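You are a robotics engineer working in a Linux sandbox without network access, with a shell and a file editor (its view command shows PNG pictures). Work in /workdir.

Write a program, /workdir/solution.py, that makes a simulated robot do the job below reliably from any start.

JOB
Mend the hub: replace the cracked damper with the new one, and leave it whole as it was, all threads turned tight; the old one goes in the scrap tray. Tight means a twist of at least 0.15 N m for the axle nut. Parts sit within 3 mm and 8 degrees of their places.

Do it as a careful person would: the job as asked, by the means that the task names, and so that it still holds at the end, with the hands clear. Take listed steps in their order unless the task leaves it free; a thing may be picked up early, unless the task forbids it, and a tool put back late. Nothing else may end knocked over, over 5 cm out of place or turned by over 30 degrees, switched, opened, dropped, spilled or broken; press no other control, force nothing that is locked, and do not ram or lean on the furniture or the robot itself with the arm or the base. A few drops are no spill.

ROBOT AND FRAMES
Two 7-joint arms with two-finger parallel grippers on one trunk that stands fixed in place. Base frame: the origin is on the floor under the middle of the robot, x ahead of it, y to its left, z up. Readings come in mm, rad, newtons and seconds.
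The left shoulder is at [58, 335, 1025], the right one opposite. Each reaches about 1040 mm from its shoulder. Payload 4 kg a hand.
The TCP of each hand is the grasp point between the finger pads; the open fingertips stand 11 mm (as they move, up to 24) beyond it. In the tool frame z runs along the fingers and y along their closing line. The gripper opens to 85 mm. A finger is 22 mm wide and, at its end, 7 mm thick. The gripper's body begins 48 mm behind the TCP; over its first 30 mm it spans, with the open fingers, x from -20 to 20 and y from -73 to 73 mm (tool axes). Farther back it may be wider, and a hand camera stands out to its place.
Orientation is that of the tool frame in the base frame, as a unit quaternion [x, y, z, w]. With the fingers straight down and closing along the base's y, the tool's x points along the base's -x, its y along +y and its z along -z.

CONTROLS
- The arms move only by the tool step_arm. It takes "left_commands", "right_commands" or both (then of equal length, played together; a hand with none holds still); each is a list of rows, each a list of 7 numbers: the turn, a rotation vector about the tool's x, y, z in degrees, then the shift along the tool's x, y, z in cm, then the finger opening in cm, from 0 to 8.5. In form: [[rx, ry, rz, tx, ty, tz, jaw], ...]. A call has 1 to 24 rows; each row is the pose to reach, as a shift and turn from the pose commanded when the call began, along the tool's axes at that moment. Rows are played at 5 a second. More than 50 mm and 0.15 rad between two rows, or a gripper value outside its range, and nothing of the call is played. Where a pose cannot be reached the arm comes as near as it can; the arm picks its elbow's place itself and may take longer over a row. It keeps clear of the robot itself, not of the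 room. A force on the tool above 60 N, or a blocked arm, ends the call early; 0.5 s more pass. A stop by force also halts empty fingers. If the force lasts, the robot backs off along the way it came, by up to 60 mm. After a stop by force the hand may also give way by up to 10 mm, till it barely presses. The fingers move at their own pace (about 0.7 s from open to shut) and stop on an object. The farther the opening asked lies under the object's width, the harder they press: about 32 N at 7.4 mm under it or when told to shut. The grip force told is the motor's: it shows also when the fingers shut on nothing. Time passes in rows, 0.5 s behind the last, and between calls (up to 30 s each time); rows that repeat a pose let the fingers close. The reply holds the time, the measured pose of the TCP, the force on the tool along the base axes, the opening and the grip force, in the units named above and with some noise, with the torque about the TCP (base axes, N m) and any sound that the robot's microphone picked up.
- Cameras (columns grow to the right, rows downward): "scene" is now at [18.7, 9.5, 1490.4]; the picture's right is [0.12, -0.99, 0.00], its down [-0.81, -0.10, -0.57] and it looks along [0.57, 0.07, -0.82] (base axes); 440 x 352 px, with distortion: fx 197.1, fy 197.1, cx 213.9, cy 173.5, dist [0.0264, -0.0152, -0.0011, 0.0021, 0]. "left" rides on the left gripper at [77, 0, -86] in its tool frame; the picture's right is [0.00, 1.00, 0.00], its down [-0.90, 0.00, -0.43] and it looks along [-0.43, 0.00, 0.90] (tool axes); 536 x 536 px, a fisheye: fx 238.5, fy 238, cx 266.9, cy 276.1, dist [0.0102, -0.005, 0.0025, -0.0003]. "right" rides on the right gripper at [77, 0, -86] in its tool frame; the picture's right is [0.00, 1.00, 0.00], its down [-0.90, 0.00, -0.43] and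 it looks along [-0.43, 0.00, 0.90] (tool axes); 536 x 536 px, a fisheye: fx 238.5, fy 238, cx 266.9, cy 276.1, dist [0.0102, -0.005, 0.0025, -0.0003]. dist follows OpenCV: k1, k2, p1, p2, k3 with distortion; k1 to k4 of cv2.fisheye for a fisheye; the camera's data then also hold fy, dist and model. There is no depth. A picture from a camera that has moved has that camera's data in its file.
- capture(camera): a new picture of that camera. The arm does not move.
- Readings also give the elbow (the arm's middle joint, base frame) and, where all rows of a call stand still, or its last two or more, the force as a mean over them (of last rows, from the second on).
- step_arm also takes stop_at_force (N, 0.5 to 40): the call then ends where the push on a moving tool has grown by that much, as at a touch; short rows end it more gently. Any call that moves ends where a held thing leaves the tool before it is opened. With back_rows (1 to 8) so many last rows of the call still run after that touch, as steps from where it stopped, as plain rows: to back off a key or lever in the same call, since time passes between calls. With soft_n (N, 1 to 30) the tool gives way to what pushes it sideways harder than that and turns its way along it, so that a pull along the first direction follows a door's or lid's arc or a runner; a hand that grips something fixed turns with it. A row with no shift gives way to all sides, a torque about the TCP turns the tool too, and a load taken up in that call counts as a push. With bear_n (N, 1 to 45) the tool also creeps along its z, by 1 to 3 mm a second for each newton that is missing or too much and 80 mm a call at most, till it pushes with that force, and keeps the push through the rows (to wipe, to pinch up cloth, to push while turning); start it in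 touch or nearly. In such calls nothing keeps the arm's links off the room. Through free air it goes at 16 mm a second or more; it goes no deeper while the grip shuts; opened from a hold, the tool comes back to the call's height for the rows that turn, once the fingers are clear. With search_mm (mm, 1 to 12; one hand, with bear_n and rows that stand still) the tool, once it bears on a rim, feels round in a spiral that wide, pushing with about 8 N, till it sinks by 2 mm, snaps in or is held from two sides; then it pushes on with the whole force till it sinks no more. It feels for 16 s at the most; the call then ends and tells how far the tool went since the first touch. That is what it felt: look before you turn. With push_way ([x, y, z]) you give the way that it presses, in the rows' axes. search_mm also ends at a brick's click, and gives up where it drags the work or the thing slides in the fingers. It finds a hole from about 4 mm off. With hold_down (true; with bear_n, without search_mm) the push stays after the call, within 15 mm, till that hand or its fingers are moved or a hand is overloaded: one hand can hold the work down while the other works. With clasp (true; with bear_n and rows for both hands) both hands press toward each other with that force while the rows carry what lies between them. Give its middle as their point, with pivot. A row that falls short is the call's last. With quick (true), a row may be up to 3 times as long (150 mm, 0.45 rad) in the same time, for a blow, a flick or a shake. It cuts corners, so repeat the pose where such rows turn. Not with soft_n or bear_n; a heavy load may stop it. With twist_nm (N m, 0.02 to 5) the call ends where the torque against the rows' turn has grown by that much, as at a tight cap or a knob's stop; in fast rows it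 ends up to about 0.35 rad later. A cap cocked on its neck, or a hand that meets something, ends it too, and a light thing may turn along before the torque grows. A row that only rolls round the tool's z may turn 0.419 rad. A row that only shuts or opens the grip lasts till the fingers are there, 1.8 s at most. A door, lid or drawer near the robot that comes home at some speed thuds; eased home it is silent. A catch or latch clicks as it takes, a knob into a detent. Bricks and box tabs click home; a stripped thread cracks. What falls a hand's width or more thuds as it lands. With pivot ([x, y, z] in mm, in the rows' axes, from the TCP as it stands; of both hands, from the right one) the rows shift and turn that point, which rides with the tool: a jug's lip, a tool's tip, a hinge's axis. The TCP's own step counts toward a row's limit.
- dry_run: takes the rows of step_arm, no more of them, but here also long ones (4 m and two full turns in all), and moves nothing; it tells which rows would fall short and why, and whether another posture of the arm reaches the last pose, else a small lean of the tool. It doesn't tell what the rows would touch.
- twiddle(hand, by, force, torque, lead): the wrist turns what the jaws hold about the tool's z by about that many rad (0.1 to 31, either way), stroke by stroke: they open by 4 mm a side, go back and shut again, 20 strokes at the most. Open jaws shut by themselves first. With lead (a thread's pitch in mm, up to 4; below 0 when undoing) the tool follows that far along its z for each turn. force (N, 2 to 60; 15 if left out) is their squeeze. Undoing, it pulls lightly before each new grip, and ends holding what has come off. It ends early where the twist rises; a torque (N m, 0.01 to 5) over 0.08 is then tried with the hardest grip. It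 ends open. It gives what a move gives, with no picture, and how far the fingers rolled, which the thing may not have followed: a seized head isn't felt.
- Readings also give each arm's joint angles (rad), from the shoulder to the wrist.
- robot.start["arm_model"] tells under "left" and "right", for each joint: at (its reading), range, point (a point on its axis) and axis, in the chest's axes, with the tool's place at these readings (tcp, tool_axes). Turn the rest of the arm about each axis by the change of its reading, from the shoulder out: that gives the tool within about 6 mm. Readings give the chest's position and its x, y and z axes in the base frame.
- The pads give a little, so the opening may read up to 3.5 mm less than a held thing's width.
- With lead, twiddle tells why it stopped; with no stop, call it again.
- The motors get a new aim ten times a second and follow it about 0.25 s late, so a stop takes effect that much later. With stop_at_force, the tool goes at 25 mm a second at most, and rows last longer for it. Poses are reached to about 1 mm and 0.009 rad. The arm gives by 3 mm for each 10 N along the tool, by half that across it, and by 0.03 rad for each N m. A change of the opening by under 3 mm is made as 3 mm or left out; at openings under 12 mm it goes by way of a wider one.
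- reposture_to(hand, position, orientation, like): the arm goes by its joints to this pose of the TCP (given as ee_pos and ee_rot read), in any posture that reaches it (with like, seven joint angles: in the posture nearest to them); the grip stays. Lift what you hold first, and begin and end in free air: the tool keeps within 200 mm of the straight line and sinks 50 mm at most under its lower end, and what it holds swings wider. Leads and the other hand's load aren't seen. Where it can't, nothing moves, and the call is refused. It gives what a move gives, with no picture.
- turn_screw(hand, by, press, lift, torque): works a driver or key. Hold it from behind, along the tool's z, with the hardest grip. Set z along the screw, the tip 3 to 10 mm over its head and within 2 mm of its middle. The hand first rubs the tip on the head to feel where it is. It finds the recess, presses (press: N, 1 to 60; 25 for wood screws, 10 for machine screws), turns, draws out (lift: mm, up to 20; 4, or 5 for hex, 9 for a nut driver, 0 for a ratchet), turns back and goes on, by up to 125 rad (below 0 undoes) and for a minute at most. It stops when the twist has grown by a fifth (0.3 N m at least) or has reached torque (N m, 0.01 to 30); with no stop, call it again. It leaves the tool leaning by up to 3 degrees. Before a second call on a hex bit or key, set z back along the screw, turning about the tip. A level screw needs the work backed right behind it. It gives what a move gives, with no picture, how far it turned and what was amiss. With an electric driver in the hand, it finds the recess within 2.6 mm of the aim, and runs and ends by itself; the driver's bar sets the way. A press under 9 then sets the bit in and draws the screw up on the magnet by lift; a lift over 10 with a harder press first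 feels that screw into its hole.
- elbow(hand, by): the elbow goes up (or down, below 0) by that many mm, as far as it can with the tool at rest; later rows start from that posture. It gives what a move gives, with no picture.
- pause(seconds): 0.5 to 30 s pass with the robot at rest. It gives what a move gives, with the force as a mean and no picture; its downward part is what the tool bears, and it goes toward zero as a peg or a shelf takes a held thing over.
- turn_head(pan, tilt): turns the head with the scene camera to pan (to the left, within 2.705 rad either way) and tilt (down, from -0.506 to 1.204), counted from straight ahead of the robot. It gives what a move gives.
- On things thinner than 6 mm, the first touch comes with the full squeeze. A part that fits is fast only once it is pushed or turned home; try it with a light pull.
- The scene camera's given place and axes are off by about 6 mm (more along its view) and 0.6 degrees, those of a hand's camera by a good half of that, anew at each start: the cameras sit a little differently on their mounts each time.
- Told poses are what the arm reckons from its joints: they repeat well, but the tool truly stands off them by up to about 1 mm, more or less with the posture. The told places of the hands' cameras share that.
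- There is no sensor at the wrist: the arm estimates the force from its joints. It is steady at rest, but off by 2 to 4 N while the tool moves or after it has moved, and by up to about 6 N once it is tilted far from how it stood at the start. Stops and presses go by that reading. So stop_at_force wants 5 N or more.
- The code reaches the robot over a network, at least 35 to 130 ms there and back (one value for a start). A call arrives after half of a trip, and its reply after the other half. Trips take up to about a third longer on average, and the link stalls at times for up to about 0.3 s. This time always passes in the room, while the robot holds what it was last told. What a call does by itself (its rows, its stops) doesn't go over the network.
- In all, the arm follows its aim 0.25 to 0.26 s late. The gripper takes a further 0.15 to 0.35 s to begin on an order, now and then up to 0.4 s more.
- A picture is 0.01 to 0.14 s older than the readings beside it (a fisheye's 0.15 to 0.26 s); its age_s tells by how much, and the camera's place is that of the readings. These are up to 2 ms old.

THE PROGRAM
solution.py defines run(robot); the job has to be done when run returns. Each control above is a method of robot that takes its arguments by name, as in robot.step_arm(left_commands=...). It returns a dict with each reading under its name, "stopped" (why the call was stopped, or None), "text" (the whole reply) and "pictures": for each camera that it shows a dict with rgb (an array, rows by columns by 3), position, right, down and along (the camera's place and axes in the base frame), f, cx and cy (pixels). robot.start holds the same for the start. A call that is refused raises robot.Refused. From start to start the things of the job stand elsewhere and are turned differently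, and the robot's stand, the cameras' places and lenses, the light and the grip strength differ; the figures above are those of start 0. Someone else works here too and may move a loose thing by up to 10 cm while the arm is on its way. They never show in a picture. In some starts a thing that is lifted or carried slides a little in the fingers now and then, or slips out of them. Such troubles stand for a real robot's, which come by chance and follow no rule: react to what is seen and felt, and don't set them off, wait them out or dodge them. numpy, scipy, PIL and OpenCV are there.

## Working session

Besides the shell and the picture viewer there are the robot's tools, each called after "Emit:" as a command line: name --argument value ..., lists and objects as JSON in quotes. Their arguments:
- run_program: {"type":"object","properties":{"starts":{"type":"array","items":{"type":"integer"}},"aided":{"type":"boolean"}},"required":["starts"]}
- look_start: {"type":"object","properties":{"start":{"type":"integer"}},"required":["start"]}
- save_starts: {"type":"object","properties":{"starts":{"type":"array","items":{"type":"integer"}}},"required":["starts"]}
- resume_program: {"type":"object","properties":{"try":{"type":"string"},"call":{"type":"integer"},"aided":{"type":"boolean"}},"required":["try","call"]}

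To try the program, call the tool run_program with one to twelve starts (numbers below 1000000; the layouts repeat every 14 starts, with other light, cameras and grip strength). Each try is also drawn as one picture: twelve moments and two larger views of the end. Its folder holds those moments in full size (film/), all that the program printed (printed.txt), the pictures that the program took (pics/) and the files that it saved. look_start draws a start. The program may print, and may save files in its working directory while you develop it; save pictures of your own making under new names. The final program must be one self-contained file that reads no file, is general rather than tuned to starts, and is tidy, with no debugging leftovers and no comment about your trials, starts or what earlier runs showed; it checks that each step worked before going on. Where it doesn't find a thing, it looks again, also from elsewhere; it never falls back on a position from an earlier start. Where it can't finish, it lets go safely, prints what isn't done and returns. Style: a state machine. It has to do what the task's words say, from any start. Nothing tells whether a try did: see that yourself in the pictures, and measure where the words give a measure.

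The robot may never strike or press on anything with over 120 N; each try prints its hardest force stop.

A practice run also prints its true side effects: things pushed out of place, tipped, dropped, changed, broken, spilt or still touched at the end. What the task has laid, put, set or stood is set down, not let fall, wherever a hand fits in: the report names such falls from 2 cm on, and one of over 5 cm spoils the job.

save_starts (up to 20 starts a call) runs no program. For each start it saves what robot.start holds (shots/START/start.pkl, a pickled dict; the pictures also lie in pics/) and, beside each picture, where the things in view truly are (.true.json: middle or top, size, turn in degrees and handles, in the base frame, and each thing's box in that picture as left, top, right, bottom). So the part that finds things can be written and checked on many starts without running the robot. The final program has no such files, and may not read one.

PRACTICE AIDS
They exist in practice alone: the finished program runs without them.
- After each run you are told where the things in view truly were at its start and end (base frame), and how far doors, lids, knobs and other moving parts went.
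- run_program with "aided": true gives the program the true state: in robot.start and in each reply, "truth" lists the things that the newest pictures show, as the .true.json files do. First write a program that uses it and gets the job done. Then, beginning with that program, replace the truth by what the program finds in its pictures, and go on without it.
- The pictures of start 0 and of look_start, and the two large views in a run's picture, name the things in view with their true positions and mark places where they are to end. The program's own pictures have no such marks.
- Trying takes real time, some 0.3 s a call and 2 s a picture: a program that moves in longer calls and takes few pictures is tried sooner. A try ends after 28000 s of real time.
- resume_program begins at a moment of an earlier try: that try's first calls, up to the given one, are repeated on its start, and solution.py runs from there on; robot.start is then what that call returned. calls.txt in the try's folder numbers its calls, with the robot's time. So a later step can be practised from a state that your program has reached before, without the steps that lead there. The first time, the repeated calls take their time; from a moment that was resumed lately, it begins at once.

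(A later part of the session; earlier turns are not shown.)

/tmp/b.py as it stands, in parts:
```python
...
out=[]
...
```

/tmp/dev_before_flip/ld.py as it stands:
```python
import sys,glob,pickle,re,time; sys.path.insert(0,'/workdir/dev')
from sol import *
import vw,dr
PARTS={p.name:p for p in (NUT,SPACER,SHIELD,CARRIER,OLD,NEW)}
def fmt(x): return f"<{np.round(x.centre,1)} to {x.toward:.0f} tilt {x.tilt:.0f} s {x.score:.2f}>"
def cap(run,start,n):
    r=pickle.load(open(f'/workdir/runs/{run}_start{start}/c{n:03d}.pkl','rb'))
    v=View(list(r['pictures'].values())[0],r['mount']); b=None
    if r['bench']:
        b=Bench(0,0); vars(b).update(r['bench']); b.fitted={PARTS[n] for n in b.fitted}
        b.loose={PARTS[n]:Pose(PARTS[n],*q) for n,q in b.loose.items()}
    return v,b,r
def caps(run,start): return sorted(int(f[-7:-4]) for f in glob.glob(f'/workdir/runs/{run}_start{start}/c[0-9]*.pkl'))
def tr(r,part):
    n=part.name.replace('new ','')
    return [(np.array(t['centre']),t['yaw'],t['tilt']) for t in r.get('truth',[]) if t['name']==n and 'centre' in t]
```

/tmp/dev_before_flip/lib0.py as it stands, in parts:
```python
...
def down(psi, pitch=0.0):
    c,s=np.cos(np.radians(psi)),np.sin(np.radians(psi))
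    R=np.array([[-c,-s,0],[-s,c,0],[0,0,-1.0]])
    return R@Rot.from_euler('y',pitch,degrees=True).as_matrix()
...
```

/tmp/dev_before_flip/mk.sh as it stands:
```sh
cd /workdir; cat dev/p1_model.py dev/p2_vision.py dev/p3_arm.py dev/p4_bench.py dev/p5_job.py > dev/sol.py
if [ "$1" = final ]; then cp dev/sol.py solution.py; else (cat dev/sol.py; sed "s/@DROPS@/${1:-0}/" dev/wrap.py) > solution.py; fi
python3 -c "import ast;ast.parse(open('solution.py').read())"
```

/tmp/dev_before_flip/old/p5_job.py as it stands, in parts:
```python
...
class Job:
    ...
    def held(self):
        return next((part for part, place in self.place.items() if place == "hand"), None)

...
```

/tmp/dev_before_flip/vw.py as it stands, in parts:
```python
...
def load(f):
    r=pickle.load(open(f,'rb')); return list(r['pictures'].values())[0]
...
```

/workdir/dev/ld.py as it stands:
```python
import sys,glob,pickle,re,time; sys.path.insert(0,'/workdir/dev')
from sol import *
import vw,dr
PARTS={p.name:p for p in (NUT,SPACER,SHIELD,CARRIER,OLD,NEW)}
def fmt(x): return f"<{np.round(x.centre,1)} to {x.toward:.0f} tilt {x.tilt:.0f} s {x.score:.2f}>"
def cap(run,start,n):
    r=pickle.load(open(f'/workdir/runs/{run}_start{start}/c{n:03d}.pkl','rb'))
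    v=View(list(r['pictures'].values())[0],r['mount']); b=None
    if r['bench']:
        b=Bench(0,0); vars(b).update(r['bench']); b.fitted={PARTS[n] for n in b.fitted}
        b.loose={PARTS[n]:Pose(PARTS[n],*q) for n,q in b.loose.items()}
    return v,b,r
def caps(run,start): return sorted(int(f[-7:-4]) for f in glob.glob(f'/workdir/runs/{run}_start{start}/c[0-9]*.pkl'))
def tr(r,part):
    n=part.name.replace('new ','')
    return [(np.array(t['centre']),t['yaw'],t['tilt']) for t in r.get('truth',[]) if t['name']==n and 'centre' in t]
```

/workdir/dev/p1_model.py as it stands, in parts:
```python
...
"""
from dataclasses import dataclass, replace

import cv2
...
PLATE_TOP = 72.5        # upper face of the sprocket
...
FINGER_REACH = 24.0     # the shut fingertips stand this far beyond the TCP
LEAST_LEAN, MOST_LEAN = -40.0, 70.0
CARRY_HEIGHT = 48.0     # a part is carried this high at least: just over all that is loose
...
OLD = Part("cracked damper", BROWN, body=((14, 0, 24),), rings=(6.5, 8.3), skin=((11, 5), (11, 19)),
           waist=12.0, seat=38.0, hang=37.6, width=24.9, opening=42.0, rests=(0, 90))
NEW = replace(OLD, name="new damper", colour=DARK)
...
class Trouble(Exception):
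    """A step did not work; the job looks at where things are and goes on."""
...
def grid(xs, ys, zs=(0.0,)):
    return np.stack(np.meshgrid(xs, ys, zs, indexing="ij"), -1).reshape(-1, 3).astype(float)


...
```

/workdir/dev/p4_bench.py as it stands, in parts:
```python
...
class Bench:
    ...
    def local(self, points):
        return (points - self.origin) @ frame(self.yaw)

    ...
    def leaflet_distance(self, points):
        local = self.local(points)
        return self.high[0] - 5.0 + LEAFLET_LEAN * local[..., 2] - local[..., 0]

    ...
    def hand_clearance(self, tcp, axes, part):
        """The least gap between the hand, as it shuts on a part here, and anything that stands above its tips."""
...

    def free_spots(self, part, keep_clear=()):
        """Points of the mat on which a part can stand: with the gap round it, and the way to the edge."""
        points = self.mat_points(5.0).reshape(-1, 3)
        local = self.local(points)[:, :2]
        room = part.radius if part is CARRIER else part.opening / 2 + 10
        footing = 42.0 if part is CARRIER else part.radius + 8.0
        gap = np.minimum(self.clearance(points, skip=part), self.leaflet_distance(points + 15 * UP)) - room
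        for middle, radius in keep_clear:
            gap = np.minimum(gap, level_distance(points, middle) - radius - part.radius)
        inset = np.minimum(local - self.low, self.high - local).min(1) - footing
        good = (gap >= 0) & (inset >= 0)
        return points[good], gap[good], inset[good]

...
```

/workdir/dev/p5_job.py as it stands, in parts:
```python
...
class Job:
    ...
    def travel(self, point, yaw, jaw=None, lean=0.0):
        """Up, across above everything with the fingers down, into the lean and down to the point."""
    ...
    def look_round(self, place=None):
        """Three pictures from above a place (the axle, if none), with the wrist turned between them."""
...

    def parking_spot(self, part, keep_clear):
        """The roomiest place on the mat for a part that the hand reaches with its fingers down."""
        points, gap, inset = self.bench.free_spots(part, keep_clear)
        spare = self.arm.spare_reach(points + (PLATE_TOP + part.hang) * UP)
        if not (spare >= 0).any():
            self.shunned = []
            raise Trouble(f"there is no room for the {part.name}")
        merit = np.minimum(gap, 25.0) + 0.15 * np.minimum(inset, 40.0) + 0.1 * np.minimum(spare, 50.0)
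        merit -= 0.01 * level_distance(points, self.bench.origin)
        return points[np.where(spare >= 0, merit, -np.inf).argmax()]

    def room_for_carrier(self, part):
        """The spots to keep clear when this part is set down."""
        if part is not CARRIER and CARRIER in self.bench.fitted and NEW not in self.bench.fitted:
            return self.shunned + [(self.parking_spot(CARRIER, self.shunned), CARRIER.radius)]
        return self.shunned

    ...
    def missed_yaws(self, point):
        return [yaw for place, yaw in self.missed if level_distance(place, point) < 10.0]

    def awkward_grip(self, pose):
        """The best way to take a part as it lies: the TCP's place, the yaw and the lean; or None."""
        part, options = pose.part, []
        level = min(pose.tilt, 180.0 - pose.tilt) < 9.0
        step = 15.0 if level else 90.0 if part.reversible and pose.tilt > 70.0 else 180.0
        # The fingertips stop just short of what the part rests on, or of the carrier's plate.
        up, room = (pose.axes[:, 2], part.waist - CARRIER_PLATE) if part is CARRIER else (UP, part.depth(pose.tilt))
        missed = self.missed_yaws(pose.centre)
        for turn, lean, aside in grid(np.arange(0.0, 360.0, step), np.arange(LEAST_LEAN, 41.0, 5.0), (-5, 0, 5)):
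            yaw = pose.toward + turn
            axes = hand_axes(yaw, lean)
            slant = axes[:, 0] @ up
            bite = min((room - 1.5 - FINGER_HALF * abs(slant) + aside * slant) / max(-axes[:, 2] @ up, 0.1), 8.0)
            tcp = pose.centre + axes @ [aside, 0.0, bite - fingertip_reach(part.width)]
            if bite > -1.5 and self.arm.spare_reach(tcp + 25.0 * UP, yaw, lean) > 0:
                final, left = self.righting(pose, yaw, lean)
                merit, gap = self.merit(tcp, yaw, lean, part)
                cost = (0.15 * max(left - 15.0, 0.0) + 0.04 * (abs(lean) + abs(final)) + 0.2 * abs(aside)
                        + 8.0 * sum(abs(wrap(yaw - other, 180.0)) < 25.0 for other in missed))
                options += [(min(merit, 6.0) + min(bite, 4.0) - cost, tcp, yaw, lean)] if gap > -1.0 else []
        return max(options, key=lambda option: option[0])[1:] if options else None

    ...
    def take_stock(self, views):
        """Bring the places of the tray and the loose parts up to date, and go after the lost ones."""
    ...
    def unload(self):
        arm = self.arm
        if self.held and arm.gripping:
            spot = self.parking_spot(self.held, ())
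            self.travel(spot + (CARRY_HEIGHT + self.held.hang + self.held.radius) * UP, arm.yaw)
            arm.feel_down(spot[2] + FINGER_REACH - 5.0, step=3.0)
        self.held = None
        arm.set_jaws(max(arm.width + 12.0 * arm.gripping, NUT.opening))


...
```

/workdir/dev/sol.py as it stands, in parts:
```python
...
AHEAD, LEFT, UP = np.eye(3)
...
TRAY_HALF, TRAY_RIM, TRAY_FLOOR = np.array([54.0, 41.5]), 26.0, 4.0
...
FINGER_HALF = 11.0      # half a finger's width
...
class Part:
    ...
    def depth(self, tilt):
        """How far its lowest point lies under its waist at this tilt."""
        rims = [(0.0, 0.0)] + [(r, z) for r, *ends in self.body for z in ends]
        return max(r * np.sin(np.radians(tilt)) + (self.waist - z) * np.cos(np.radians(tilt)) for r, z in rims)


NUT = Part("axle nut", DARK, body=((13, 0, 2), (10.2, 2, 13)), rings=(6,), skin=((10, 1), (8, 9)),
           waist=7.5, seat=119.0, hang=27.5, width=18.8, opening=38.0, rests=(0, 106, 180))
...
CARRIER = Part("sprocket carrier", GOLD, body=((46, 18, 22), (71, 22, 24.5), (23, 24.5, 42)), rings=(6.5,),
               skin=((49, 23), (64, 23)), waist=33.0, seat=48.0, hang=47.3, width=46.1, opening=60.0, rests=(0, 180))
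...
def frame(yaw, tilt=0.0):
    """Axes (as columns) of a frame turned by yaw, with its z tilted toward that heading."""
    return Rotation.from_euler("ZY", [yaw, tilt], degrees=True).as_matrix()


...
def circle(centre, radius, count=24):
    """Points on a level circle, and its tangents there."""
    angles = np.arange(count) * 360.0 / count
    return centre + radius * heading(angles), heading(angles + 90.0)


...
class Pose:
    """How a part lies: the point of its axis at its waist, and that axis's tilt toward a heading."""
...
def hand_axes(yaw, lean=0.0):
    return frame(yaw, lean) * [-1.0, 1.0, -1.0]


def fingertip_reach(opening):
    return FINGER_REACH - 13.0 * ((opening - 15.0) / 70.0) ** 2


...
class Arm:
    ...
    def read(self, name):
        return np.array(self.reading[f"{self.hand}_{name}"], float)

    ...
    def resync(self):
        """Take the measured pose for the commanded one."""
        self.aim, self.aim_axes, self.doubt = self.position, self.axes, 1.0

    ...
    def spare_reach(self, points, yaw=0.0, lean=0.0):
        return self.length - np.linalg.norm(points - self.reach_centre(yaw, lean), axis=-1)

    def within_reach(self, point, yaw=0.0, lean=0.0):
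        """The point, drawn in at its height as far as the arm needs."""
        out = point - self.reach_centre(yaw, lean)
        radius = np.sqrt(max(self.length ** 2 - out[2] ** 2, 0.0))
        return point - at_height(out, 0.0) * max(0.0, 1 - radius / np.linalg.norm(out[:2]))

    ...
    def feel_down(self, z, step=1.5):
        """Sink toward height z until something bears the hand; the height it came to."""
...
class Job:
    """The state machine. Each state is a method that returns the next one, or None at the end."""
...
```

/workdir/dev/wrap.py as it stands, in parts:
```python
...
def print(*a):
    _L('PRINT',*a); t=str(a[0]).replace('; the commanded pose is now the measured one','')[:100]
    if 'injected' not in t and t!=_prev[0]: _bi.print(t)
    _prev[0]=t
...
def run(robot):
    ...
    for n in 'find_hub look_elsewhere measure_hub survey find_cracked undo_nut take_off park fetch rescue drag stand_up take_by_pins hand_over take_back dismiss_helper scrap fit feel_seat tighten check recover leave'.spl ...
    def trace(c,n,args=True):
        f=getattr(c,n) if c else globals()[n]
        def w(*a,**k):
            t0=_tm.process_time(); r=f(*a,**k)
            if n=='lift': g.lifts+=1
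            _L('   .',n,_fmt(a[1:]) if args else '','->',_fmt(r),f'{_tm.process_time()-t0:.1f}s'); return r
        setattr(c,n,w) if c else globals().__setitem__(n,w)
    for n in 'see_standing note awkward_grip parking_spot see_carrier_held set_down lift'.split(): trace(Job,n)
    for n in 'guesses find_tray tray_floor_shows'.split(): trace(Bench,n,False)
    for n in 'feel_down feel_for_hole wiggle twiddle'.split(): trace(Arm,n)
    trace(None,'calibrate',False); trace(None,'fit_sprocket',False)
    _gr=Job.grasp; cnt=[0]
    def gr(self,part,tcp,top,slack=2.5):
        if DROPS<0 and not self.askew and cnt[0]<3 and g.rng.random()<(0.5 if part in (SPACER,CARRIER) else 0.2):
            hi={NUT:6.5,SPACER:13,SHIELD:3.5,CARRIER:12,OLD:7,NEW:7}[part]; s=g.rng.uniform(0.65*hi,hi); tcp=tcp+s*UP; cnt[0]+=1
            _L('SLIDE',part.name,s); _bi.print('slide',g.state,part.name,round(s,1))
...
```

```bash
cd /workdir && sed -n 400,420p dev/p5_job.py; grep -v "step_arm\|capture" runs/048_start4/log.txt | tail -40 | cut -c1-220; ls runs/048_start4 | head -5
```

```text
        raise Trouble("the nut does not come off")

    def take_off(self):
        part, bench = self.part, self.bench
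        if part is CARRIER:
            self.take_stock(self.look_round())
        foot = bench.seat(part)
        self.travel(at_height(foot, self.travel_height()), self.seat_yaw(part), part.opening)
        self.grasp(part, foot + part.hang * UP, foot[2] + part.height)
        return self.choose

    def park(self):
        """Set the held part down on a free spot of the mat."""
        part = self.held
        spot = self.parking_spot(part, self.room_for_carrier(part))
        yaws = [self.hub_yaw] if part is CARRIER else self.hub_yaw + np.arange(0.0, 360.0, 15.0)
        yaw = self.roomiest_yaw(spot + part.hang * UP, yaws, part)
        self.carry(spot, yaw)
        if self.set_down(spot):
            return self.choose
        self.shunned.append((spot, 10.0))
PRINT park: the held thing left the tool (injected)
== recover dust shield 59
== survey dust shield 62
   . find_tray  -> True 0.2s
   . guesses  -> (<dust shield [ 585.8 -225.   742.9] to 180 tilt 0 s 0.51>, <dust shield [ 597.6 -211.7  759.4] to 200 tilt 90 s 0.23>, <dust shield [ 578.3 -221.6  759.4] to 39 tilt 90 s 0.21>, <dust shield [ 861.3 -15
   . second look <dust shield [ 585.8 -225.5  742.9] to 180 tilt 0 s 0.52>
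   . note (<dust shield [ 585.8 -225.5  742.9] to 180 tilt 0 s 0.52>) -> None 0.0s
== take_off sprocket carrier 74
   . find_tray  -> True 0.2s
   . feel_down (834.70) -> 834.80 0.0s
   . lift (sprocket carrier) -> None 0.0s
== park sprocket carrier 85
PRINT park: there is no room for the sprocket carrier
== recover sprocket carrier 85
== park sprocket carrier 86
PRINT park: there is no room for the sprocket carrier
== recover sprocket carrier 86
== park sprocket carrier 86
PRINT park: there is no room for the sprocket carrier
== recover sprocket carrier 86
== park sprocket carrier 86
PRINT park: there is no room for the sprocket carrier
== recover sprocket carrier 86
== park sprocket carrier 86
PRINT park: there is no room for the sprocket carrier
== recover sprocket carrier 86
== park sprocket carrier 86
PRINT park: there is no room for the sprocket carrier
== recover sprocket carrier 86
== park sprocket carrier 86
PRINT park: there is no room for the sprocket carrier
== recover sprocket carrier 86
== park sprocket carrier 86
PRINT park: there is no room for the sprocket carrier
== recover sprocket carrier 86
== park sprocket carrier 86
PRINT park: there is no room for the sprocket carrier
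== leave sprocket carrier 86
PRINT leaving: there is no room for the sprocket carrier
PRINT Not done: the new damper is not fitted; the sprocket carrier is not fitted; the dust shield is not fitted; the axle spacer is not fitted; the axle nut is not fitted; the nut is not tightened; the cracked damper is 
c004.pkl
c006.pkl
c008.pkl
c010.pkl
c016.pkl
```

```bash
cd /workdir && grep -v "step_arm" runs/048_start9/log.txt | cut -c1-260 | head -70; grep -n "left the tool" runs/048_start9/log.txt | cut -c1-400
```

```text
== find_hub  0
2 reposture_to right 11.0 [354.0, -385.2, 1149.9] F [-0.5, -1.1, 2.4] Tz 0.13 w 85.2 0.0 j [-0.22, 1.55, -0.0, 1.62, 0.03] el [45.0, -330.0, 1445.0] []
4 capture [('damper', [571.0, -177.0, 752.0], -154.0, 0), ('sprocket carrier', [627.0, -12.0, 809.0], -45.0, 0), ('dust shield', [627.0, -12.0, 835.0], -45.0, 0), ('axle spacer', [627.0, -12.0, 850.0], -45.0, 0), ('axle nut', [627.0, -12.0, 866.0], -45.0, 0), 
   . fit_sprocket  -> ([628.9 -10.7 812.3], 0.00, 0.74) 0.6s
== measure_hub  4
6 capture [('damper', [571.0, -177.0, 752.0], -154.0, 0), ('sprocket carrier', [627.0, -12.0, 809.0], -45.0, 0), ('dust shield', [627.0, -12.0, 835.0], -45.0, 0), ('axle spacer', [627.0, -12.0, 850.0], -45.0, 0), ('axle nut', [627.0, -12.0, 866.0], -45.0, 0), 
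8 capture [('damper', [571.0, -177.0, 752.0], -154.0, 0), ('sprocket carrier', [627.0, -12.0, 809.0], -45.0, 0), ('dust shield', [627.0, -12.0, 835.0], -45.0, 0), ('axle spacer', [627.0, -12.0, 850.0], -45.0, 0), ('axle nut', [627.0, -12.0, 866.0], -45.0, 0), 
10 capture [('damper', [571.0, -177.0, 752.0], -154.0, 0), ('sprocket carrier', [627.0, -12.0, 809.0], -45.0, 0), ('dust shield', [627.0, -12.0, 835.0], -45.0, 0), ('axle spacer', [627.0, -12.0, 850.0], -45.0, 0), ('axle nut', [627.0, -12.0, 866.0], -45.0, 0),
   . fit_sprocket  -> ([626.4 -13.4 813.7], 0.30, 0.61) 0.1s
   . fit_sprocket  -> ([629.3 -11.2 814.2], 0.00, 0.75) 0.1s
   . fit_sprocket  -> ([625.8  -9.2 813.6], 0.00, 0.70) 0.1s
   . fit_sprocket  -> ([628.9 -10.7 812.3], 0.00, 0.74) 0.1s
   . calibrate  -> ([-1.615e+00  1.701e+00  5.160e-01 -1.000e-03  2.000e-03  3.000e-03], [627.  -11.2 813.9], 0.02, 0.07) 0.1s
   . feel_down (879.42) -> 898.70 0.0s
   . calibrate  -> ([-1.616e+00  1.395e+00  1.169e+00 -1.000e-03  2.000e-03  3.000e-03], [627.  -11.2 813.2], 0.02, 0.08) 0.0s
   . find_tray  -> True 0.3s
   . guesses  -> (<new damper [ 570.5 -174.8  752.7] to 0 tilt 0 s 0.59>, <new damper [394.4  62.2 754.7] to 80 tilt 90 s 0.30>, <new damper [373.1  33.8 754.7] to 117 tilt 90 s 0.24>, <new damper [357.3  18.4 754.7] to 92 tilt 90 s 0.23>, <new damper [551.  -
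16 capture [('damper', [571.0, -177.0, 752.0], -154.0, 0), ('sprocket carrier', [627.0, -12.0, 809.0], -45.0, 0), ('dust shield', [627.0, -12.0, 835.0], -45.0, 0), ('axle spacer', [627.0, -12.0, 850.0], -45.0, 0), ('axle nut', [627.0, -12.0, 866.0], -45.0, 0),
18 capture [('damper', [571.0, -177.0, 752.0], -154.0, 0), ('sprocket carrier', [627.0, -12.0, 809.0], -45.0, 0), ('dust shield', [627.0, -12.0, 835.0], -45.0, 0), ('axle spacer', [627.0, -12.0, 850.0], -45.0, 0), ('axle nut', [627.0, -12.0, 866.0], -45.0, 0),
20 capture [('damper', [571.0, -177.0, 752.0], -154.0, 0), ('sprocket carrier', [627.0, -12.0, 809.0], -45.0, 0), ('dust shield', [627.0, -12.0, 835.0], -45.0, 0), ('axle spacer', [627.0, -12.0, 850.0], -45.0, 0), ('axle nut', [627.0, -12.0, 866.0], -45.0, 0),
   . second look <new damper [ 571.5 -175.3  752.7] to 0 tilt 0 s 0.59>
   . note (<new damper [ 571.5 -175.3  752.7] to 0 tilt 0 s 0.59>) -> None 0.0s
== undo_nut axle nut 20
   . feel_down (886.70) -> 886.60 0.0s
24 twiddle right 139.7 [627.9, -12.0, 889.7] F [-0.7, -1.8, 1.6] Tz -0.08 w 29.3 0.1 j [-0.69, 0.82, 0.58, 1.42, 2.8] el [409.0, -235.0, 1240.0] ['fingers rolled: -15.359', 'strokes: 6']
   . twiddle (-1, 0.60) -> (, 2.44) 0.0s
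26 twiddle right 210.9 [627.4, -12.3, 892.9] F [-1.8, -0.7, 0.8] Tz -0.22 w 29.3 0.0 j [-0.63, 0.83, 0.54, 1.41, 2.81] el [403.0, -231.0, 1247.0] ['fingers rolled: -12.566', 'strokes: 5']
   . twiddle (-1, 0.80) -> (, 2.00) 0.0s
28 twiddle right 279.0 [627.7, -12.1, 899.6] F [-0.9, -1.3, 2.8] Tz -0.14 w 18.7 29.3 j [-0.61, 0.82, 0.52, 1.42, 2.81] el [400.0, -228.0, 1251.0] ['fingers rolled: -12.566', 'strokes: 5', 'stopped: it has come off its thread and is still held']
   . twiddle (-1, 1.00) -> (it has come off its thread and is still , 2.00) 0.0s
PRINT undo_nut: stopped in row 5 (right hand): the held thing left the tool; the commanded pose is now the measured one
== recover axle nut 29
== survey axle nut 31
33 capture [('damper', [571.0, -177.0, 752.0], -154.0, 0), ('sprocket carrier', [627.0, -12.0, 809.0], -45.0, 0), ('dust shield', [627.0, -12.0, 835.0], -45.0, 0), ('axle spacer', [627.0, -12.0, 850.0], -45.0, 0), ('axle nut', [756.0, -4.0, 747.0], 98.0, 0), (
35 capture [('damper', [571.0, -177.0, 752.0], -154.0, 0), ('sprocket carrier', [627.0, -12.0, 809.0], -45.0, 0), ('dust shield', [627.0, -12.0, 835.0], -45.0, 0), ('axle spacer', [627.0, -12.0, 850.0], -45.0, 0), ('axle nut', [756.0, -4.0, 747.0], 98.0, 0), (
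37 capture [('damper', [571.0, -177.0, 752.0], -154.0, 0), ('sprocket carrier', [627.0, -12.0, 809.0], -45.0, 0), ('dust shield', [627.0, -12.0, 835.0], -45.0, 0), ('axle spacer', [627.0, -12.0, 850.0], -45.0, 0), ('axle nut', [756.0, -4.0, 747.0], 98.0, 0), (
   . find_tray  -> True 0.2s
   . guesses  -> (<axle nut [756.1  -2.8 748.2] to 0 tilt 0 s 0.44>, <axle nut [545.5 -41.7 778. ] to 31 tilt 106 s 0.27>, <axle nut [409.2  68.9 752. ] to 320 tilt 106 s 0.27>, <axle nut [ 575.3 -170.3  770.2] to 0 tilt 180 s 0.25>, <axle nut [648.   53.3 824
39 capture [('damper', [571.0, -177.0, 752.0], -154.0, 0), ('sprocket carrier', [627.0, -12.0, 809.0], -45.0, 0), ('dust shield', [627.0, -12.0, 835.0], -45.0, 0), ('axle spacer', [627.0, -12.0, 850.0], -45.0, 0), ('axle nut', [756.0, -4.0, 747.0], 98.0, 0), (
41 capture [('damper', [571.0, -177.0, 752.0], -154.0, 0), ('sprocket carrier', [627.0, -12.0, 809.0], -45.0, 0), ('dust shield', [627.0, -12.0, 835.0], -45.0, 0), ('axle spacer', [627.0, -12.0, 850.0], -45.0, 0), ('axle nut', [756.0, -4.0, 747.0], 98.0, 0), (
43 capture [('damper', [571.0, -177.0, 752.0], -154.0, 0), ('sprocket carrier', [627.0, -12.0, 809.0], -45.0, 0), ('dust shield', [627.0, -12.0, 835.0], -45.0, 0), ('axle spacer', [627.0, -12.0, 850.0], -45.0, 0), ('axle nut', [756.0, -4.0, 747.0], 98.0, 0), (
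   . second look <axle nut [756.1  -3.3 748.2] to 0 tilt 0 s 0.42>
   . note (<axle nut [756.1  -3.3 748.2] to 0 tilt 0 s 0.42>) -> None 0.0s
== take_off axle spacer 43
   . feel_down (866.60) -> 866.10 0.0s
   . lift (axle spacer) -> None 0.0s
== park axle spacer 48
   . parking_spot (sprocket carrier, ()) -> [478.4  63.7 740.7] 0.0s
   . parking_spot (axle spacer, (([478.4  63.7 740.7], 71))) -> [ 662.4 -134.2  740.7] 0.0s
   . feel_down (783.20) -> 783.50 0.0s
   . feel_down (761.20) -> 765.90 0.0s
57 capture [('damper', [571.0, -177.0, 752.0], -154.0, 0), ('sprocket carrier', [627.0, -12.0, 809.0], -45.0, 0), ('dust shield', [627.0, -12.0, 836.0], -45.0, 0), ('axle spacer', [662.0, -135.0, 749.0], -141.0, 0), ('axle nut', [756.0, -4.0, 747.0], 98.0, 0),
   . see_standing (V, axle spacer, [ 662.4 -134.2  740.7], 8.00) -> <axle spacer [ 662.1 -133.9  750. ] to 0 tilt 0 s 0.32> 0.0s
   . note (<axle spacer [ 662.1 -133.9  750. ] to 0 tilt 0 s 0.32>) -> None 0.0s
   . set_down ([ 662.4 -134.2  740.7]) -> V 0.1s
== take_off dust shield 57
   . feel_down (853.90) -> 853.50 0.0s
   . lift (dust shield) -> None 0.0s
== park dust shield 63
   . parking_spot (sprocket carrier, ()) -> [478.4  63.7 740.7] 0.0s
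   . parking_spot (dust shield, (([478.4  63.7 740.7], 71))) -> [376.  -17.7 740.7] 0.0s
   . feel_down (780.90) -> 780.50 0.0s
   . feel_down (758.90) -> 763.30 0.0s
72 capture [('damper', [571.0, -177.0, 752.0], -154.0, 0), ('sprocket carrier', [627.0, -12.0, 809.0], -45.0, 0), ('dust shield', [375.0, -18.0, 745.0], -45.0, 0), ('axle spacer', [662.0, -135.0, 749.0], -141.0, 0), ('axle nut', [756.0, -4.0, 747.0], 98.0, 0),
   . see_standing (V, dust shield, [376.  -17.7 740.7], 8.00) -> <dust shield [375.4 -17.2 744.2] to 0 tilt 0 s 0.55> 0.0s
   . note (<dust shield [375.4 -17.2 744.2] to 0 tilt 0 s 0.55>) -> None 0.0s
   . set_down ([376.  -17.7 740.7]) -> V 0.1s
== take_off sprocket carrier 72
75 capture [('damper', [571.0, -177.0, 752.0], -154.0, 0), ('sprocket carrier', [627.0, -12.0, 809.0], -45.0, 0), ('dust shield', [375.0, -18.0, 745.0], -45.0, 0), ('axle spacer', [662.0, -135.0, 749.0], -141.0, 0), ('axle nut', [756.0, -4.0, 747.0], 98.0, 0),
77 capture [('damper', [571.0, -177.0, 752.0], -154.0, 0), ('sprocket carrier', [627.0, -12.0, 809.0], -45.0, 0), ('dust shield', [375.0, -18.0, 745.0], -45.0, 0), ('axle spacer', [662.0, -135.0, 749.0], -141.0, 0), ('axle nut', [756.0, -4.0, 747.0], 98.0, 0),
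48:29 step_arm right 280.4 [627.7, -11.8, 920.4] F [0.3, -1.6, 0.3] Tz -0.14 w 0.0 22.1 j [-0.62, 0.76, 0.51, 1.48, 2.83] el [398.0, -226.0, 1253.0] ['stopped in row 5 (right hand): the held thing left the tool; the commanded pose is now the measured one']
49:PRINT undo_nut: stopped in row 5 (right hand): the held thing left the tool; the commanded pose is now the measured one
```

```bash
cd /workdir && grep -v "step_arm\|capture" runs/048_start9/log.txt | cut -c1-200 | sed -n '/== fetch axle nut/,$p' | head -24; cat dev/dr.py; cat dev/vw.py; python3 - <<'E'
import sys; sys.path.insert(0,'/workdir/dev')
from ld import *
for run,s in (('048',4),('048',9)):
    n=caps(run,s)[-1]; v,b,r=cap(run,s,n)
    print(s,b.origin,b.yaw,b.low,b.high,b.tray,{p.name:np.round(q.centre) for p,q in b.loose.items()})
E
```

```text
== fetch axle nut 195
== rescue axle nut 195
   . awkward_grip (<axle nut [756.1  -3.3 748.2] to 0 tilt 0 s 0.42>) -> None 0.4s
== drag axle nut 195
PRINT drag: that place is out of reach
== recover axle nut 195
== survey axle nut 197
   . find_tray  -> True 0.2s
   . guesses  -> (<axle nut [756.6  -3.8 748.2] to 0 tilt 0 s 0.42>, <axle nut [511.9 177.7 752. ] to 46 tilt 106 s 0.28>, <axle nut [571.5 -60.2 824.5] to 352 tilt 106 s 0.28>, <axle nut [696.2 -18.7
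   . second look <axle nut [756.1  -3.3 748.2] to 0 tilt 0 s 0.43>
   . note (<axle nut [756.1  -3.3 748.2] to 0 tilt 0 s 0.43>) -> None 0.0s
== fetch axle nut 209
== rescue axle nut 209
   . awkward_grip (<axle nut [756.1  -3.3 748.2] to 0 tilt 0 s 0.43>) -> None 0.4s
== drag axle nut 209
PRINT drag: that place is out of reach
== recover axle nut 209
== survey axle nut 210
   . find_tray  -> True 0.2s
   . guesses  -> (<axle nut [756.2  -3.7 748.2] to 0 tilt 0 s 0.45>, <axle nut [511.1 178.7 752. ] to 49 tilt 106 s 0.28>, <axle nut [491.9 -32.2 752. ] to 60 tilt 106 s 0.27>, <axle nut [689.3  78.8 
   . second look <axle nut [756.2  -3.2 748.2] to 0 tilt 0 s 0.43>
   . note (<axle nut [756.2  -3.2 748.2] to 0 tilt 0 s 0.43>) -> None 0.0s
== fetch axle nut 222
== rescue axle nut 222
import numpy as np, cv2
def crop(view,pose,half=45,scale=3,shows=None):
    c=view.project(pose.centre); im=view.picture['rgb']
    M=np.array([[scale,0,-(c[0]-half)*scale],[0,scale,-(c[1]-half)*scale]],float)
    out=cv2.warpAffine(im,M,(2*half*scale,)*2,flags=cv2.INTER_CUBIC).copy()
    for p in view.project(pose.outline(view.eye)[0]):
        q=M@np.r_[p,1]; cv2.circle(out,(int(round(q[0])),int(round(q[1]))),1,(0,255,0),-1)
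    cv2.putText(out,f'{pose.score:.2f} t{pose.tilt:.0f}',(4,16),0,0.55,(255,255,0),1)
    return out
import numpy as np, cv2, pickle, sys
from PIL import Image
def project(c,P):
    P=np.asarray(P,float)-c['position']
    x=P@c['right'];y=P@c['down'];z=P@c['along']
    d=c['dist']
    if c['model']=='fisheye':
        r=np.hypot(x,y)+1e-9; t=np.arctan2(r,z); t2=t*t
        td=t*(1+t2*(d[0]+t2*(d[1]+t2*(d[2]+t2*d[3]))))
        return np.stack([c['cx']+c['f']*td*x/r,c['cy']+c['fy']*td*y/r],-1)
    x=x/z;y=y/z;r2=x*x+y*y;k=1+r2*(d[0]+r2*(d[1]+r2*d[4]))
    return np.stack([c['cx']+c['f']*(x*k+2*d[2]*x*y+d[3]*(r2+2*x*x)),c['cy']+c['fy']*(y*k+d[2]*(r2+2*y*y)+2*d[3]*x*y)],-1)
def ray(c,uv):
    uv=np.asarray(uv,float);x=(uv[...,0]-c['cx'])/c['f'];y=(uv[...,1]-c['cy'])/c['fy'];td=np.hypot(x,y)+1e-9;t=td.copy();d=c['dist']
    for _ in range(8):
        t2=t*t;t=td/(1+t2*(d[0]+t2*(d[1]+t2*(d[2]+t2*d[3]))))
    return (np.sin(t)*x/td)[...,None]*c['right']+(np.sin(t)*y/td)[...,None]*c['down']+np.cos(t)[...,None]*c['along']
def load(f):
    r=pickle.load(open(f,'rb')); return list(r['pictures'].values())[0]
def warp(c,P):
    uv=project(c,P).astype(np.float32); return cv2.remap(c['rgb'],uv[...,0],uv[...,1],cv2.INTER_CUBIC)
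def persp(c,target,half,n=600):
    a=np.asarray(target,float)-c['position'];a/=np.linalg.norm(a)
    r=-c['right']; r=r-a*(r@a); r/=np.linalg.norm(r); d=np.cross(a,r)
    g=np.linspace(-half,half,n);X,Y=np.meshgrid(g,g)
    return warp(c,np.asarray(target,float)+X[...,None]*r+Y[...,None]*d)
def ortho(c,ctr,half,n=600):
    g=np.linspace(half,-half,n);Y,X=np.meshgrid(g,g)
    return warp(c,np.stack([ctr[0]+X,ctr[1]+Y,ctr[2]+0*X],-1))
def mont(ims,k,f):
    ims=list(ims)
    while len(ims)%k: ims.append(ims[0]*0)
    Image.fromarray(np.vstack([np.hstack(ims[i:i+k]) for i in range(0,len(ims),k)])).save(f)
4 [592.29844377 -47.14501446 739.39992094] 404.8901900397865 [-212. -172.] [ 98. 202.] (array([457.22576904,  -4.80461121, 739.39992094]), np.float64(44.89019012451172)) {'new damper': array([ 500., -110.,  751.]), 'axle nut': array([541.,  67., 747.]), 'axle spacer': array([ 657., -156.,  749.]), 'dust shield': array([ 586., -225.,  743.])}
9 [626.97038649 -11.2119252  740.7000585 ] 405.0235277296637 [-212. -172.] [100. 202.] (array([487.96905518, -79.10682678, 740.7000585 ]), np.float64(171.27737426757812)) {'cracked damper': array([488., -78., 757.])}
```

```bash
cd /workdir && cat > dev/map.py <<'E'
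import sys; sys.path.insert(0,'/workdir/dev')
from ld import *
def draw(b,extra=(),n=620,half=310):
    im=np.full((n,n,3),90,np.uint8)
    c=b.origin+frame(b.yaw)@np.r_[(b.low+b.high)/2,0]
    P=lambda p:(int(n/2-(p[1]-c[1])*n/2/half),int(n/2-(p[0]-c[0])*n/2/half))
    S=n/2/half
    def rect(mid,yaw,h,col):
        q=[P(mid+frame(yaw)@np.array([a*h[0],d*h[1],0])) for a,d in((1,1),(1,-1),(-1,-1),(-1,1))]
        cv2.fillPoly(im,[np.array(q)],col)
    rect(c,b.yaw,(b.high-b.low)/2,(230,230,230)); rect(b.origin,b.yaw,(57,57),(120,120,160)); cv2.circle(im,P(b.origin),int(62*S),(80,80,80),-1)
    if b.tray: rect(*b.tray,TRAY_HALF,(0,220,220))
    for p,q in b.loose.items(): cv2.circle(im,P(q.centre),int(p.radius*S),(0,0,200),-1)
    for pts,col in extra:
        for p in pts: cv2.circle(im,P(p),1,col,-1)
    return im
if __name__=='__main__':
    ims=[]
    for run,s in (('048',4),('048',9)):
        n=caps(run,s)[-1]; v,b,r=cap(run,s,n); b.fitted-={CARRIER}
        ims.append(draw(b,[(b.free_spots(CARRIER)[0],(0,160,0))]))
    cv2.imwrite('dev/o.png',np.hstack(ims))
E
python3 dev/map.py
```

```text
(no output)
```

View /workdir/dev/o.png

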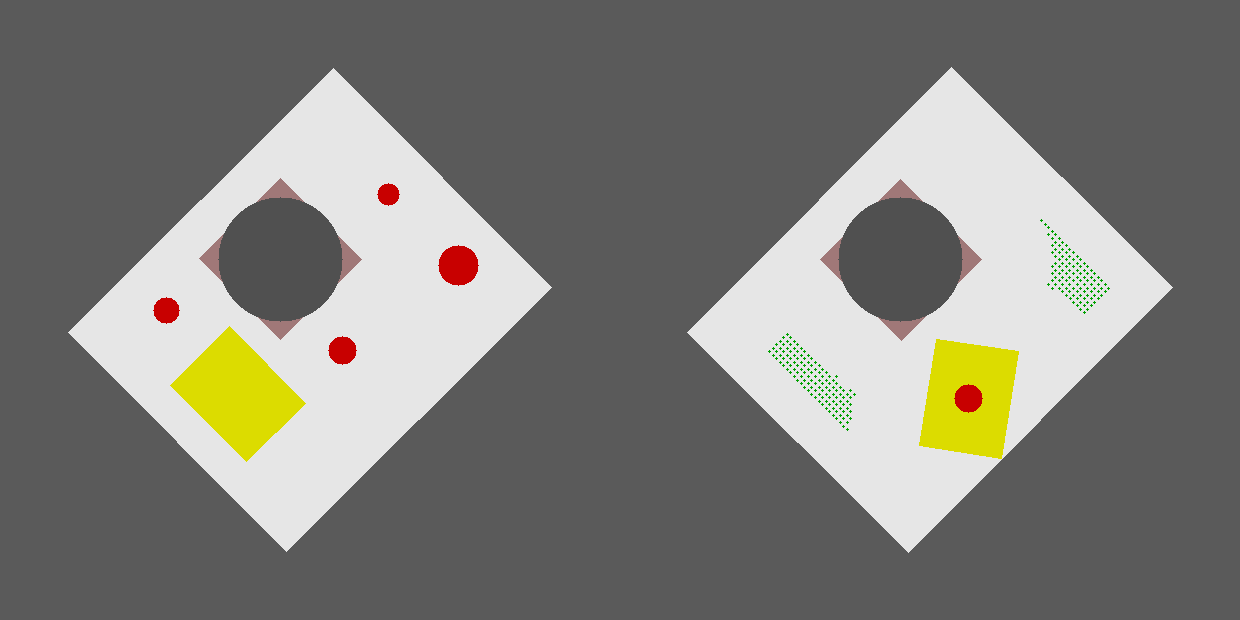

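```bash
cd /workdir && cat > dev/t16.py <<'E'
import sys; sys.path.insert(0,'/workdir/dev')
from ld import *
import glob
st=pickle.load(open('/workdir/shots/9/start.pkl','rb'))
class R: start=st
j=Job(R); j.arm,j.helper=j.arms[::-1]
n=caps('048',9)[-1]; v,b,r=cap('048',9,n); j.bench=b; arm=j.arm
arm.reading=r['state']; arm.resync()
print(arm.length,arm.tool_length,arm.shoulder,[p.name for p in b.fitted])
pose=Pose(NUT,np.array([756.1,-3.3,748.2])); part=NUT
print('local',b.local(pose.centre),b.leaflet_distance(pose.centre))
for a in j.arms: print(a.hand,a.spare_reach(pose.centre+20*UP))
room=part.depth(0)
for a in j.arms:
  for lean in np.arange(-60,61,5.):
    best=[]
    for yaw in np.arange(0,360,15.):
        axes=hand_axes(yaw,lean); out=[]
        for aside in (-8,-5,0,5,8):
            slant=axes[:,0]@UP
            bite=min((room-1.5-FINGER_HALF*abs(slant)+aside*slant)/max(-axes[:,2]@UP,.1),8.)
            tcp=pose.centre+axes@[aside,0,bite-fingertip_reach(part.width)]
            sp=a.spare_reach(tcp+25*UP,yaw,lean)
            if sp>0: out.append((round(b.hand_clearance(tcp,axes,part),1),round(bite,1),yaw,aside,round(sp)))
        best+=out
    best=[x for x in best if x[1]>-4]
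    if best: print(a.hand,lean,sorted(best,key=lambda x:-min(x[0],3)-x[1])[:2])
E
timeout 300 python3 dev/t16.py | sed 's/np.float64//g'
```

```text
729.1858196251271 309.5010339239596 [  58.6 -335.3 1024.8] ['axle spacer', 'dust shield', 'sprocket carrier', 'new damper']
local [ 96.86779593 -85.75363407   7.4999415 ] 1.5071777385964111
left -45.3059130338695
right -45.1066118180737
left -60.0 [(-33.8, (6.8), (330.0), -8, 228), (-32.2, (1.6), (330.0), -5, 234)]
left -55.0 [(-31.7, (6.2), (330.0), -8, 216), (-30.3, (1.9), (330.0), -5, 221)]
left -50.0 [(-29.9, (5.8), (330.0), -8, 200), (-28.7, (2.2), (330.0), -5, 205)]
left -45.0 [(-28.3, (5.5), (330.0), -8, 182), (-27.2, (2.5), (330.0), -5, 186)]
left -40.0 [(-27.1, (5.3), (330.0), -8, 161), (-26.1, (2.8), (330.0), -5, 164)]
left -35.0 [(-26.1, (5.2), (330.0), -8, 137), (-25.2, (3.1), (330.0), -5, 141)]
left -30.0 [(-25.4, (5.2), (330.0), -8, 112), (-24.5, (3.5), (330.0), -5, 116)]
left -25.0 [(-23.5, (5.2), (0.0), -8, 70), (-23.5, (5.2), (15.0), -8, 48)]
left -20.0 [(-13.1, (5.3), (30.0), -8, 7), (-13.1, (4.2), (30.0), -5, 9)]
left -15.0 [(-3.3, (1.9), (30.0), 5, 0), (-3.3, (1.1), (30.0), 8, 2)]
left -10.0 [(-11.7, (3.3), (0.0), 5, 8), (-11.7, (2.7), (0.0), 8, 11)]
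left 10.0 [(-11.4, (2.7), (180.0), -8, 11), (-13.6, (3.3), (180.0), -5, 8)]
left 15.0 [(-6.1, (1.1), (195.0), -8, 21), (-6.5, (1.1), (210.0), -8, 2)]
left 20.0 [(-2.4, (0.6), (210.0), -5, 14), (-4.3, (2.4), (210.0), 0, 11)]
left 25.0 [(-2.9, (1.5), (210.0), 0, 24), (-0.5, (-2.2), (195.0), -8, 60)]
left 30.0 [(-6.8, (3.5), (210.0), 5, 33), (-2.0, (-2.3), (195.0), -5, 76)]
left 35.0 [(-5.8, (3.1), (210.0), 5, 42), (-8.9, (5.2), (210.0), 8, 41)]
left 40.0 [(-8.0, (5.3), (210.0), 8, 50), (-12.2, (5.3), (195.0), 8, 97)]
left 45.0 [(-15.8, (5.5), (210.0), 8, 56), (-18.0, (5.5), (165.0), 8, 177)]
left 50.0 [(-23.3, (5.8), (210.0), 8, 61), (-24.1, (5.8), (165.0), 8, 195)]
left 55.0 [(-25.5, (6.2), (210.0), 8, 64), (-26.4, (1.9), (210.0), 5, 66)]
left 60.0 [(-33.8, (6.8), (150.0), 8, 228), (-34.0, (6.8), (210.0), 8, 66)]
right -60.0 [(-25.1, (6.8), (75.0), -8, 96), (-25.1, (6.8), (90.0), -8, 25)]
right -55.0 [(-14.0, (6.2), (90.0), -8, 26), (-14.0, (1.9), (90.0), -5, 26)]
right -50.0 [(-12.6, (5.8), (90.0), -8, 26), (-9.3, (2.2), (90.0), -5, 26)]
right -45.0 [(-13.7, (5.5), (90.0), -8, 24), (-10.7, (2.5), (90.0), -5, 24)]
right -40.0 [(-7.4, (-1.4), (90.0), 0, 22), (-12.1, (2.8), (90.0), -5, 21)]
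right -35.0 [(-4.7, (-3.9), (90.0), 5, 19), (-9.1, (-0.4), (90.0), 0, 17)]
right -30.0 [(-6.5, (-2.3), (90.0), 5, 13), (-14.9, (5.2), (45.0), -8, 102)]
right -25.0 [(-11.0, (5.2), (45.0), -8, 77), (-11.4, (5.2), (60.0), -8, 59)]
right -20.0 [(-9.0, (5.3), (45.0), -8, 52), (-9.0, (4.2), (45.0), -5, 55)]
right -15.0 [(-5.3, (4.6), (45.0), -5, 29), (-3.3, (1.9), (30.0), 5, 44)]
right -10.0 [(1.3, (2.7), (30.0), 8, 18), (-1.6, (3.3), (30.0), 5, 15)]
right 10.0 [(-11.4, (2.7), (180.0), -8, 11), (-13.6, (3.3), (180.0), -5, 9)]
right 15.0 [(-5.8, (1.9), (225.0), -5, 38), (-5.8, (1.1), (225.0), -8, 41)]
right 20.0 [(-2.4, (0.6), (210.0), -5, 72), (-4.3, (2.4), (210.0), 0, 67)]
right 25.0 [(-2.9, (1.5), (210.0), 0, 95), (-0.5, (-2.2), (195.0), -8, 101)]
right 30.0 [(-6.8, (3.5), (210.0), 5, 116), (-2.0, (-2.3), (195.0), -5, 124)]
right 35.0 [(-5.8, (3.1), (210.0), 5, 141), (-8.9, (5.2), (210.0), 8, 137)]
right 40.0 [(-8.0, (5.3), (210.0), 8, 161), (-12.2, (5.3), (195.0), 8, 157)]
right 45.0 [(-5.7, (-2.5), (270.0), 0, 25), (-10.7, (2.5), (270.0), 5, 24)]
right 50.0 [(-12.6, (5.8), (270.0), 8, 26), (-9.3, (2.2), (270.0), 5, 26)]
right 55.0 [(-11.6, (6.2), (270.0), 8, 26), (-7.9, (1.9), (270.0), 5, 26)]
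right 60.0 [(-11.5, (6.8), (270.0), 8, 25), (-7.3, (1.6), (270.0), 5, 25)]
```

```bash
cd /workdir && cp dev/p5_job.py dev/old/p5_job_048.py && cp dev/p4_bench.py dev/old/p4_bench_048.py && python3 - <<'E'
def sub(f,a,b):
    s=open(f).read(); assert s.count(a)==1,(f,a,s.count(a)); open(f,'w').write(s.replace(a,b))
sub('dev/p1_model.py','from dataclasses import dataclass, replace\n','from copy import copy\nfrom dataclasses import dataclass, replace\nfrom itertools import combinations\n')
sub('dev/p4_bench.py','''    def free_spots(self, part, keep_clear=()):''','''    def without(self, parts):
        """The bench as it would be with these loose parts taken away."""
        bench = copy(self)
        bench.loose = {part: pose for part, pose in self.loose.items() if part not in parts}
        return bench

    def free_spots(self, part, keep_clear):''')
J='dev/p5_job.py'
sub(J,'''    def parking_spot(self, part, keep_clear):
        """The roomiest place on the mat for a part that the hand reaches with its fingers down."""
        points, gap, inset = self.bench.free_spots(part, keep_clear)
        spare = self.arm.spare_reach(points + (PLATE_TOP + part.hang) * UP)
        if not (spare >= 0).any():
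            self.shunned = []
            raise Trouble(f"there is no room for the {part.name}")
''','''    def parking_spot(self, part, keep_clear=(), ignored=()):
        """The roomiest place on the mat for a part that the hand reaches with its fingers down; or None."""
        points, gap, inset = self.bench.without(ignored).free_spots(part, keep_clear)
        spare = self.arm.spare_reach(points + (PLATE_TOP + part.hang) * UP)
        if not (spare >= 0).any():
            return None
''')
sub(J,'''    def room_for_carrier(self, part):
''','''    def carrier_spot(self):
        """Where the carrier can be parked, and the fewest loose parts that must first make way for it."""
        for count in range(len(self.bench.loose) + 1):
            for parts in combinations(self.bench.loose, count):
                spot = self.parking_spot(CARRIER, self.shunned, parts)
                if spot is not None:
                    return spot, parts
        self.shunned = []
        raise Trouble("there is no room for the sprocket carrier")

    def room_for_carrier(self, part):
''')
sub(J,'[(self.parking_spot(CARRIER, self.shunned), CARRIER.radius)]','[(self.carrier_spot()[0], CARRIER.radius)]')
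sub(J,'''        part, bench = self.part, self.bench
        if part is CARRIER:
            self.take_stock(self.look_round())
''','''        """Lift a part off the hub; the carrier only once there is room for it on the mat."""
        part, bench = self.part, self.bench
        if part is CARRIER:
            self.take_stock(self.look_round())
            in_the_way = self.carrier_spot()[1]
            if in_the_way:
                self.part = in_the_way[0]
                return self.fetch
''')
sub(J,'''        spot = self.parking_spot(part, self.room_for_carrier(part))
        yaws =''','''        spot = self.parking_spot(part, self.room_for_carrier(part))
        if spot is None:
            self.shunned = []
            if part is CARRIER and self.bench.fitted & {OLD, NEW}:
                return self.fit
            raise Trouble(f"there is no room for the {part.name}")
        yaws =''')
sub(J,'''"""Set the held part down on a free spot of the mat."""''','''"""Set the held part down on a free spot of the mat; a carrier that finds none goes back on the axle."""''')
sub(J,'''            spot = self.parking_spot(self.held, ())
            self.travel(spot + (CARRY_HEIGHT + self.held.hang + self.held.radius) * UP, arm.yaw)
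            arm.feel_down(spot[2] + FINGER_REACH - 5.0, step=3.0)
''','''            spot = self.parking_spot(self.held)
            if spot is not None:
                over = spot + (CARRY_HEIGHT + self.held.hang + self.held.radius) * UP
                self.travel(arm.within_reach(over), arm.yaw)
            arm.feel_down(self.bench.origin[2] + FINGER_REACH - 5.0, step=3.0)
''')
sub(J,'''        missed = self.missed_yaws(pose.centre)
        for turn, lean, aside in grid(np.arange(0.0, 360.0, step), np.arange(LEAST_LEAN, 41.0, 5.0), (-5, 0, 5)):
''','''        missed, leans = self.missed_yaws(pose.centre), np.arange(LEAST_LEAN, 41.0, 5.0)
        for turn, lean, aside in grid(np.arange(0.0, 360.0, step), leans, (-8, -5, 0, 5, 8)):
''')
sub(J,"0.04 * (abs(lean) + abs(final)) + 0.2 * abs(aside)","0.04 * (abs(lean) + abs(final) + aside ** 2)")
E
sed -i 's/b.free_spots(CARRIER)/b.free_spots(CARRIER,())/' dev/map.py
sed -i "s/awkward_grip parking_spot see/awkward_grip carrier_spot see/" dev/wrap.py
sh dev/mk.sh 91
```

```text
(no output)
```

Emit:
run_program --starts '[4,9]' --aided true

```text
start 4: the program ran to its end; ended at 975 s after 384 calls; force stops 0; side effects: rh scrap tipped; rh cracked on the floor; picture: runs/049_start4/film.png
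truly, at the start (base frame, mm): damper middle [500.0, -110.0, 752.0], turned -64.0 degrees; sprocket carrier middle [592.0, -48.0, 809.0], turned -45.0 degrees; dust shield middle [592.0, -48.0, 835.0], turned -45.0 degrees; axle nut middle [592.0, -48.0, 866.0], turned -45.0 degrees; scrap tray top [455.0, -6.0, 744.0], turned 45.0 degrees; scrap tray middle [455.0, -6.0, 753.0], turned 45.0 degrees; leaflet middle [740.0, 84.0, 873.0], turned -46.0 degrees
truly, at the end (base frame, mm): damper middle [625.0, -48.0, 790.0], turned -45.0 degrees; damper middle [592.0, -14.0, 790.0], turned -45.0 degrees; damper middle [559.0, -47.0, 790.0], turned -63.0 degrees; damper middle [592.0, -80.0, 790.0], turned -45.0 degrees; sprocket carrier middle [390.0, -41.0, 761.0], turned -85.0 degrees; dust shield middle [429.0, -142.0, 745.0], turned -60.0 degrees; axle spacer middle [656.0, -156.0, 749.0], turned -120.0 degrees; axle nut middle [539.0, 67.0, 747.0], turned 0.0 degrees; scrap tray top [343.0, 313.0, 26.0], turned -54.0 degrees
inject park sprocket carrier over -5 off 0.0
inject fit sprocket carrier over 30 off 2.0
survey: not found: cracked damper
Not done: the sprocket carrier is not fitted; the dust shield is not fitted; the axle spacer is not 
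calls 384 real 502 surveys 3 rescues 0 drags 0 flips 0

start 9: the program ran to its end; ended at 825 s after 319 calls; force stops 0; side effects: none; picture: runs/049_start9/film.png
truly, at the start (base frame, mm): damper middle [571.0, -177.0, 752.0], turned -154.0 degrees; sprocket carrier middle [627.0, -12.0, 809.0], turned -45.0 degrees; dust shield middle [627.0, -12.0, 835.0], turned -45.0 degrees; axle spacer middle [627.0, -12.0, 850.0], turned -45.0 degrees; axle nut middle [627.0, -12.0, 866.0], turned -45.0 degrees; scrap tray top [486.0, -82.0, 744.0], turned -9.0 degrees; scrap tray middle [486.0, -82.0, 753.0], turned -9.0 degrees; leaflet middle [784.0, 122.0, 873.0], turned -45.0 degrees
truly, at the end (base frame, mm): damper middle [594.0, -12.0, 790.0], turned 176.0 degrees; sprocket carrier middle [627.0, -12.0, 809.0], turned -45.0 degrees; dust shield middle [627.0, -12.0, 836.0], turned -45.0 degrees; axle spacer middle [627.0, -12.0, 850.0], turned -46.0 degrees; axle nut middle [627.0, -12.0, 873.0], turned -105.0 degrees; cracked damper middle [488.0, -80.0, 756.0], turned 35.0 degrees; scrap tray top [486.0, -81.0, 744.0], turned -9.0 degrees
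fit: stopped in row 2 (right hand): the held thing left the tool
inject fit axle nut over 16 off 0.9
fit: stopped in row 4 (right hand): the arm was blocked
recover: stopped in row 3 (right hand): the held thing left the tool
fit: stopped in row 4 (right hand): the arm was blocked
recover: stopped in row 3 (right hand): the held thing left the tool
fit: stopped in row 4 (right hand): the arm was blocked
recover: stopped in row 3 (right hand): the held thing left the tool
fit: stopped in row 4 (right hand): the arm was blocked
recover: stopped in row 3 (right hand): the held thing left the tool
Not done: the axle nut is not fitted; the nut is not tightened.
calls 319 real 405 surveys 5 rescues 0 drags 0 flips 0
```

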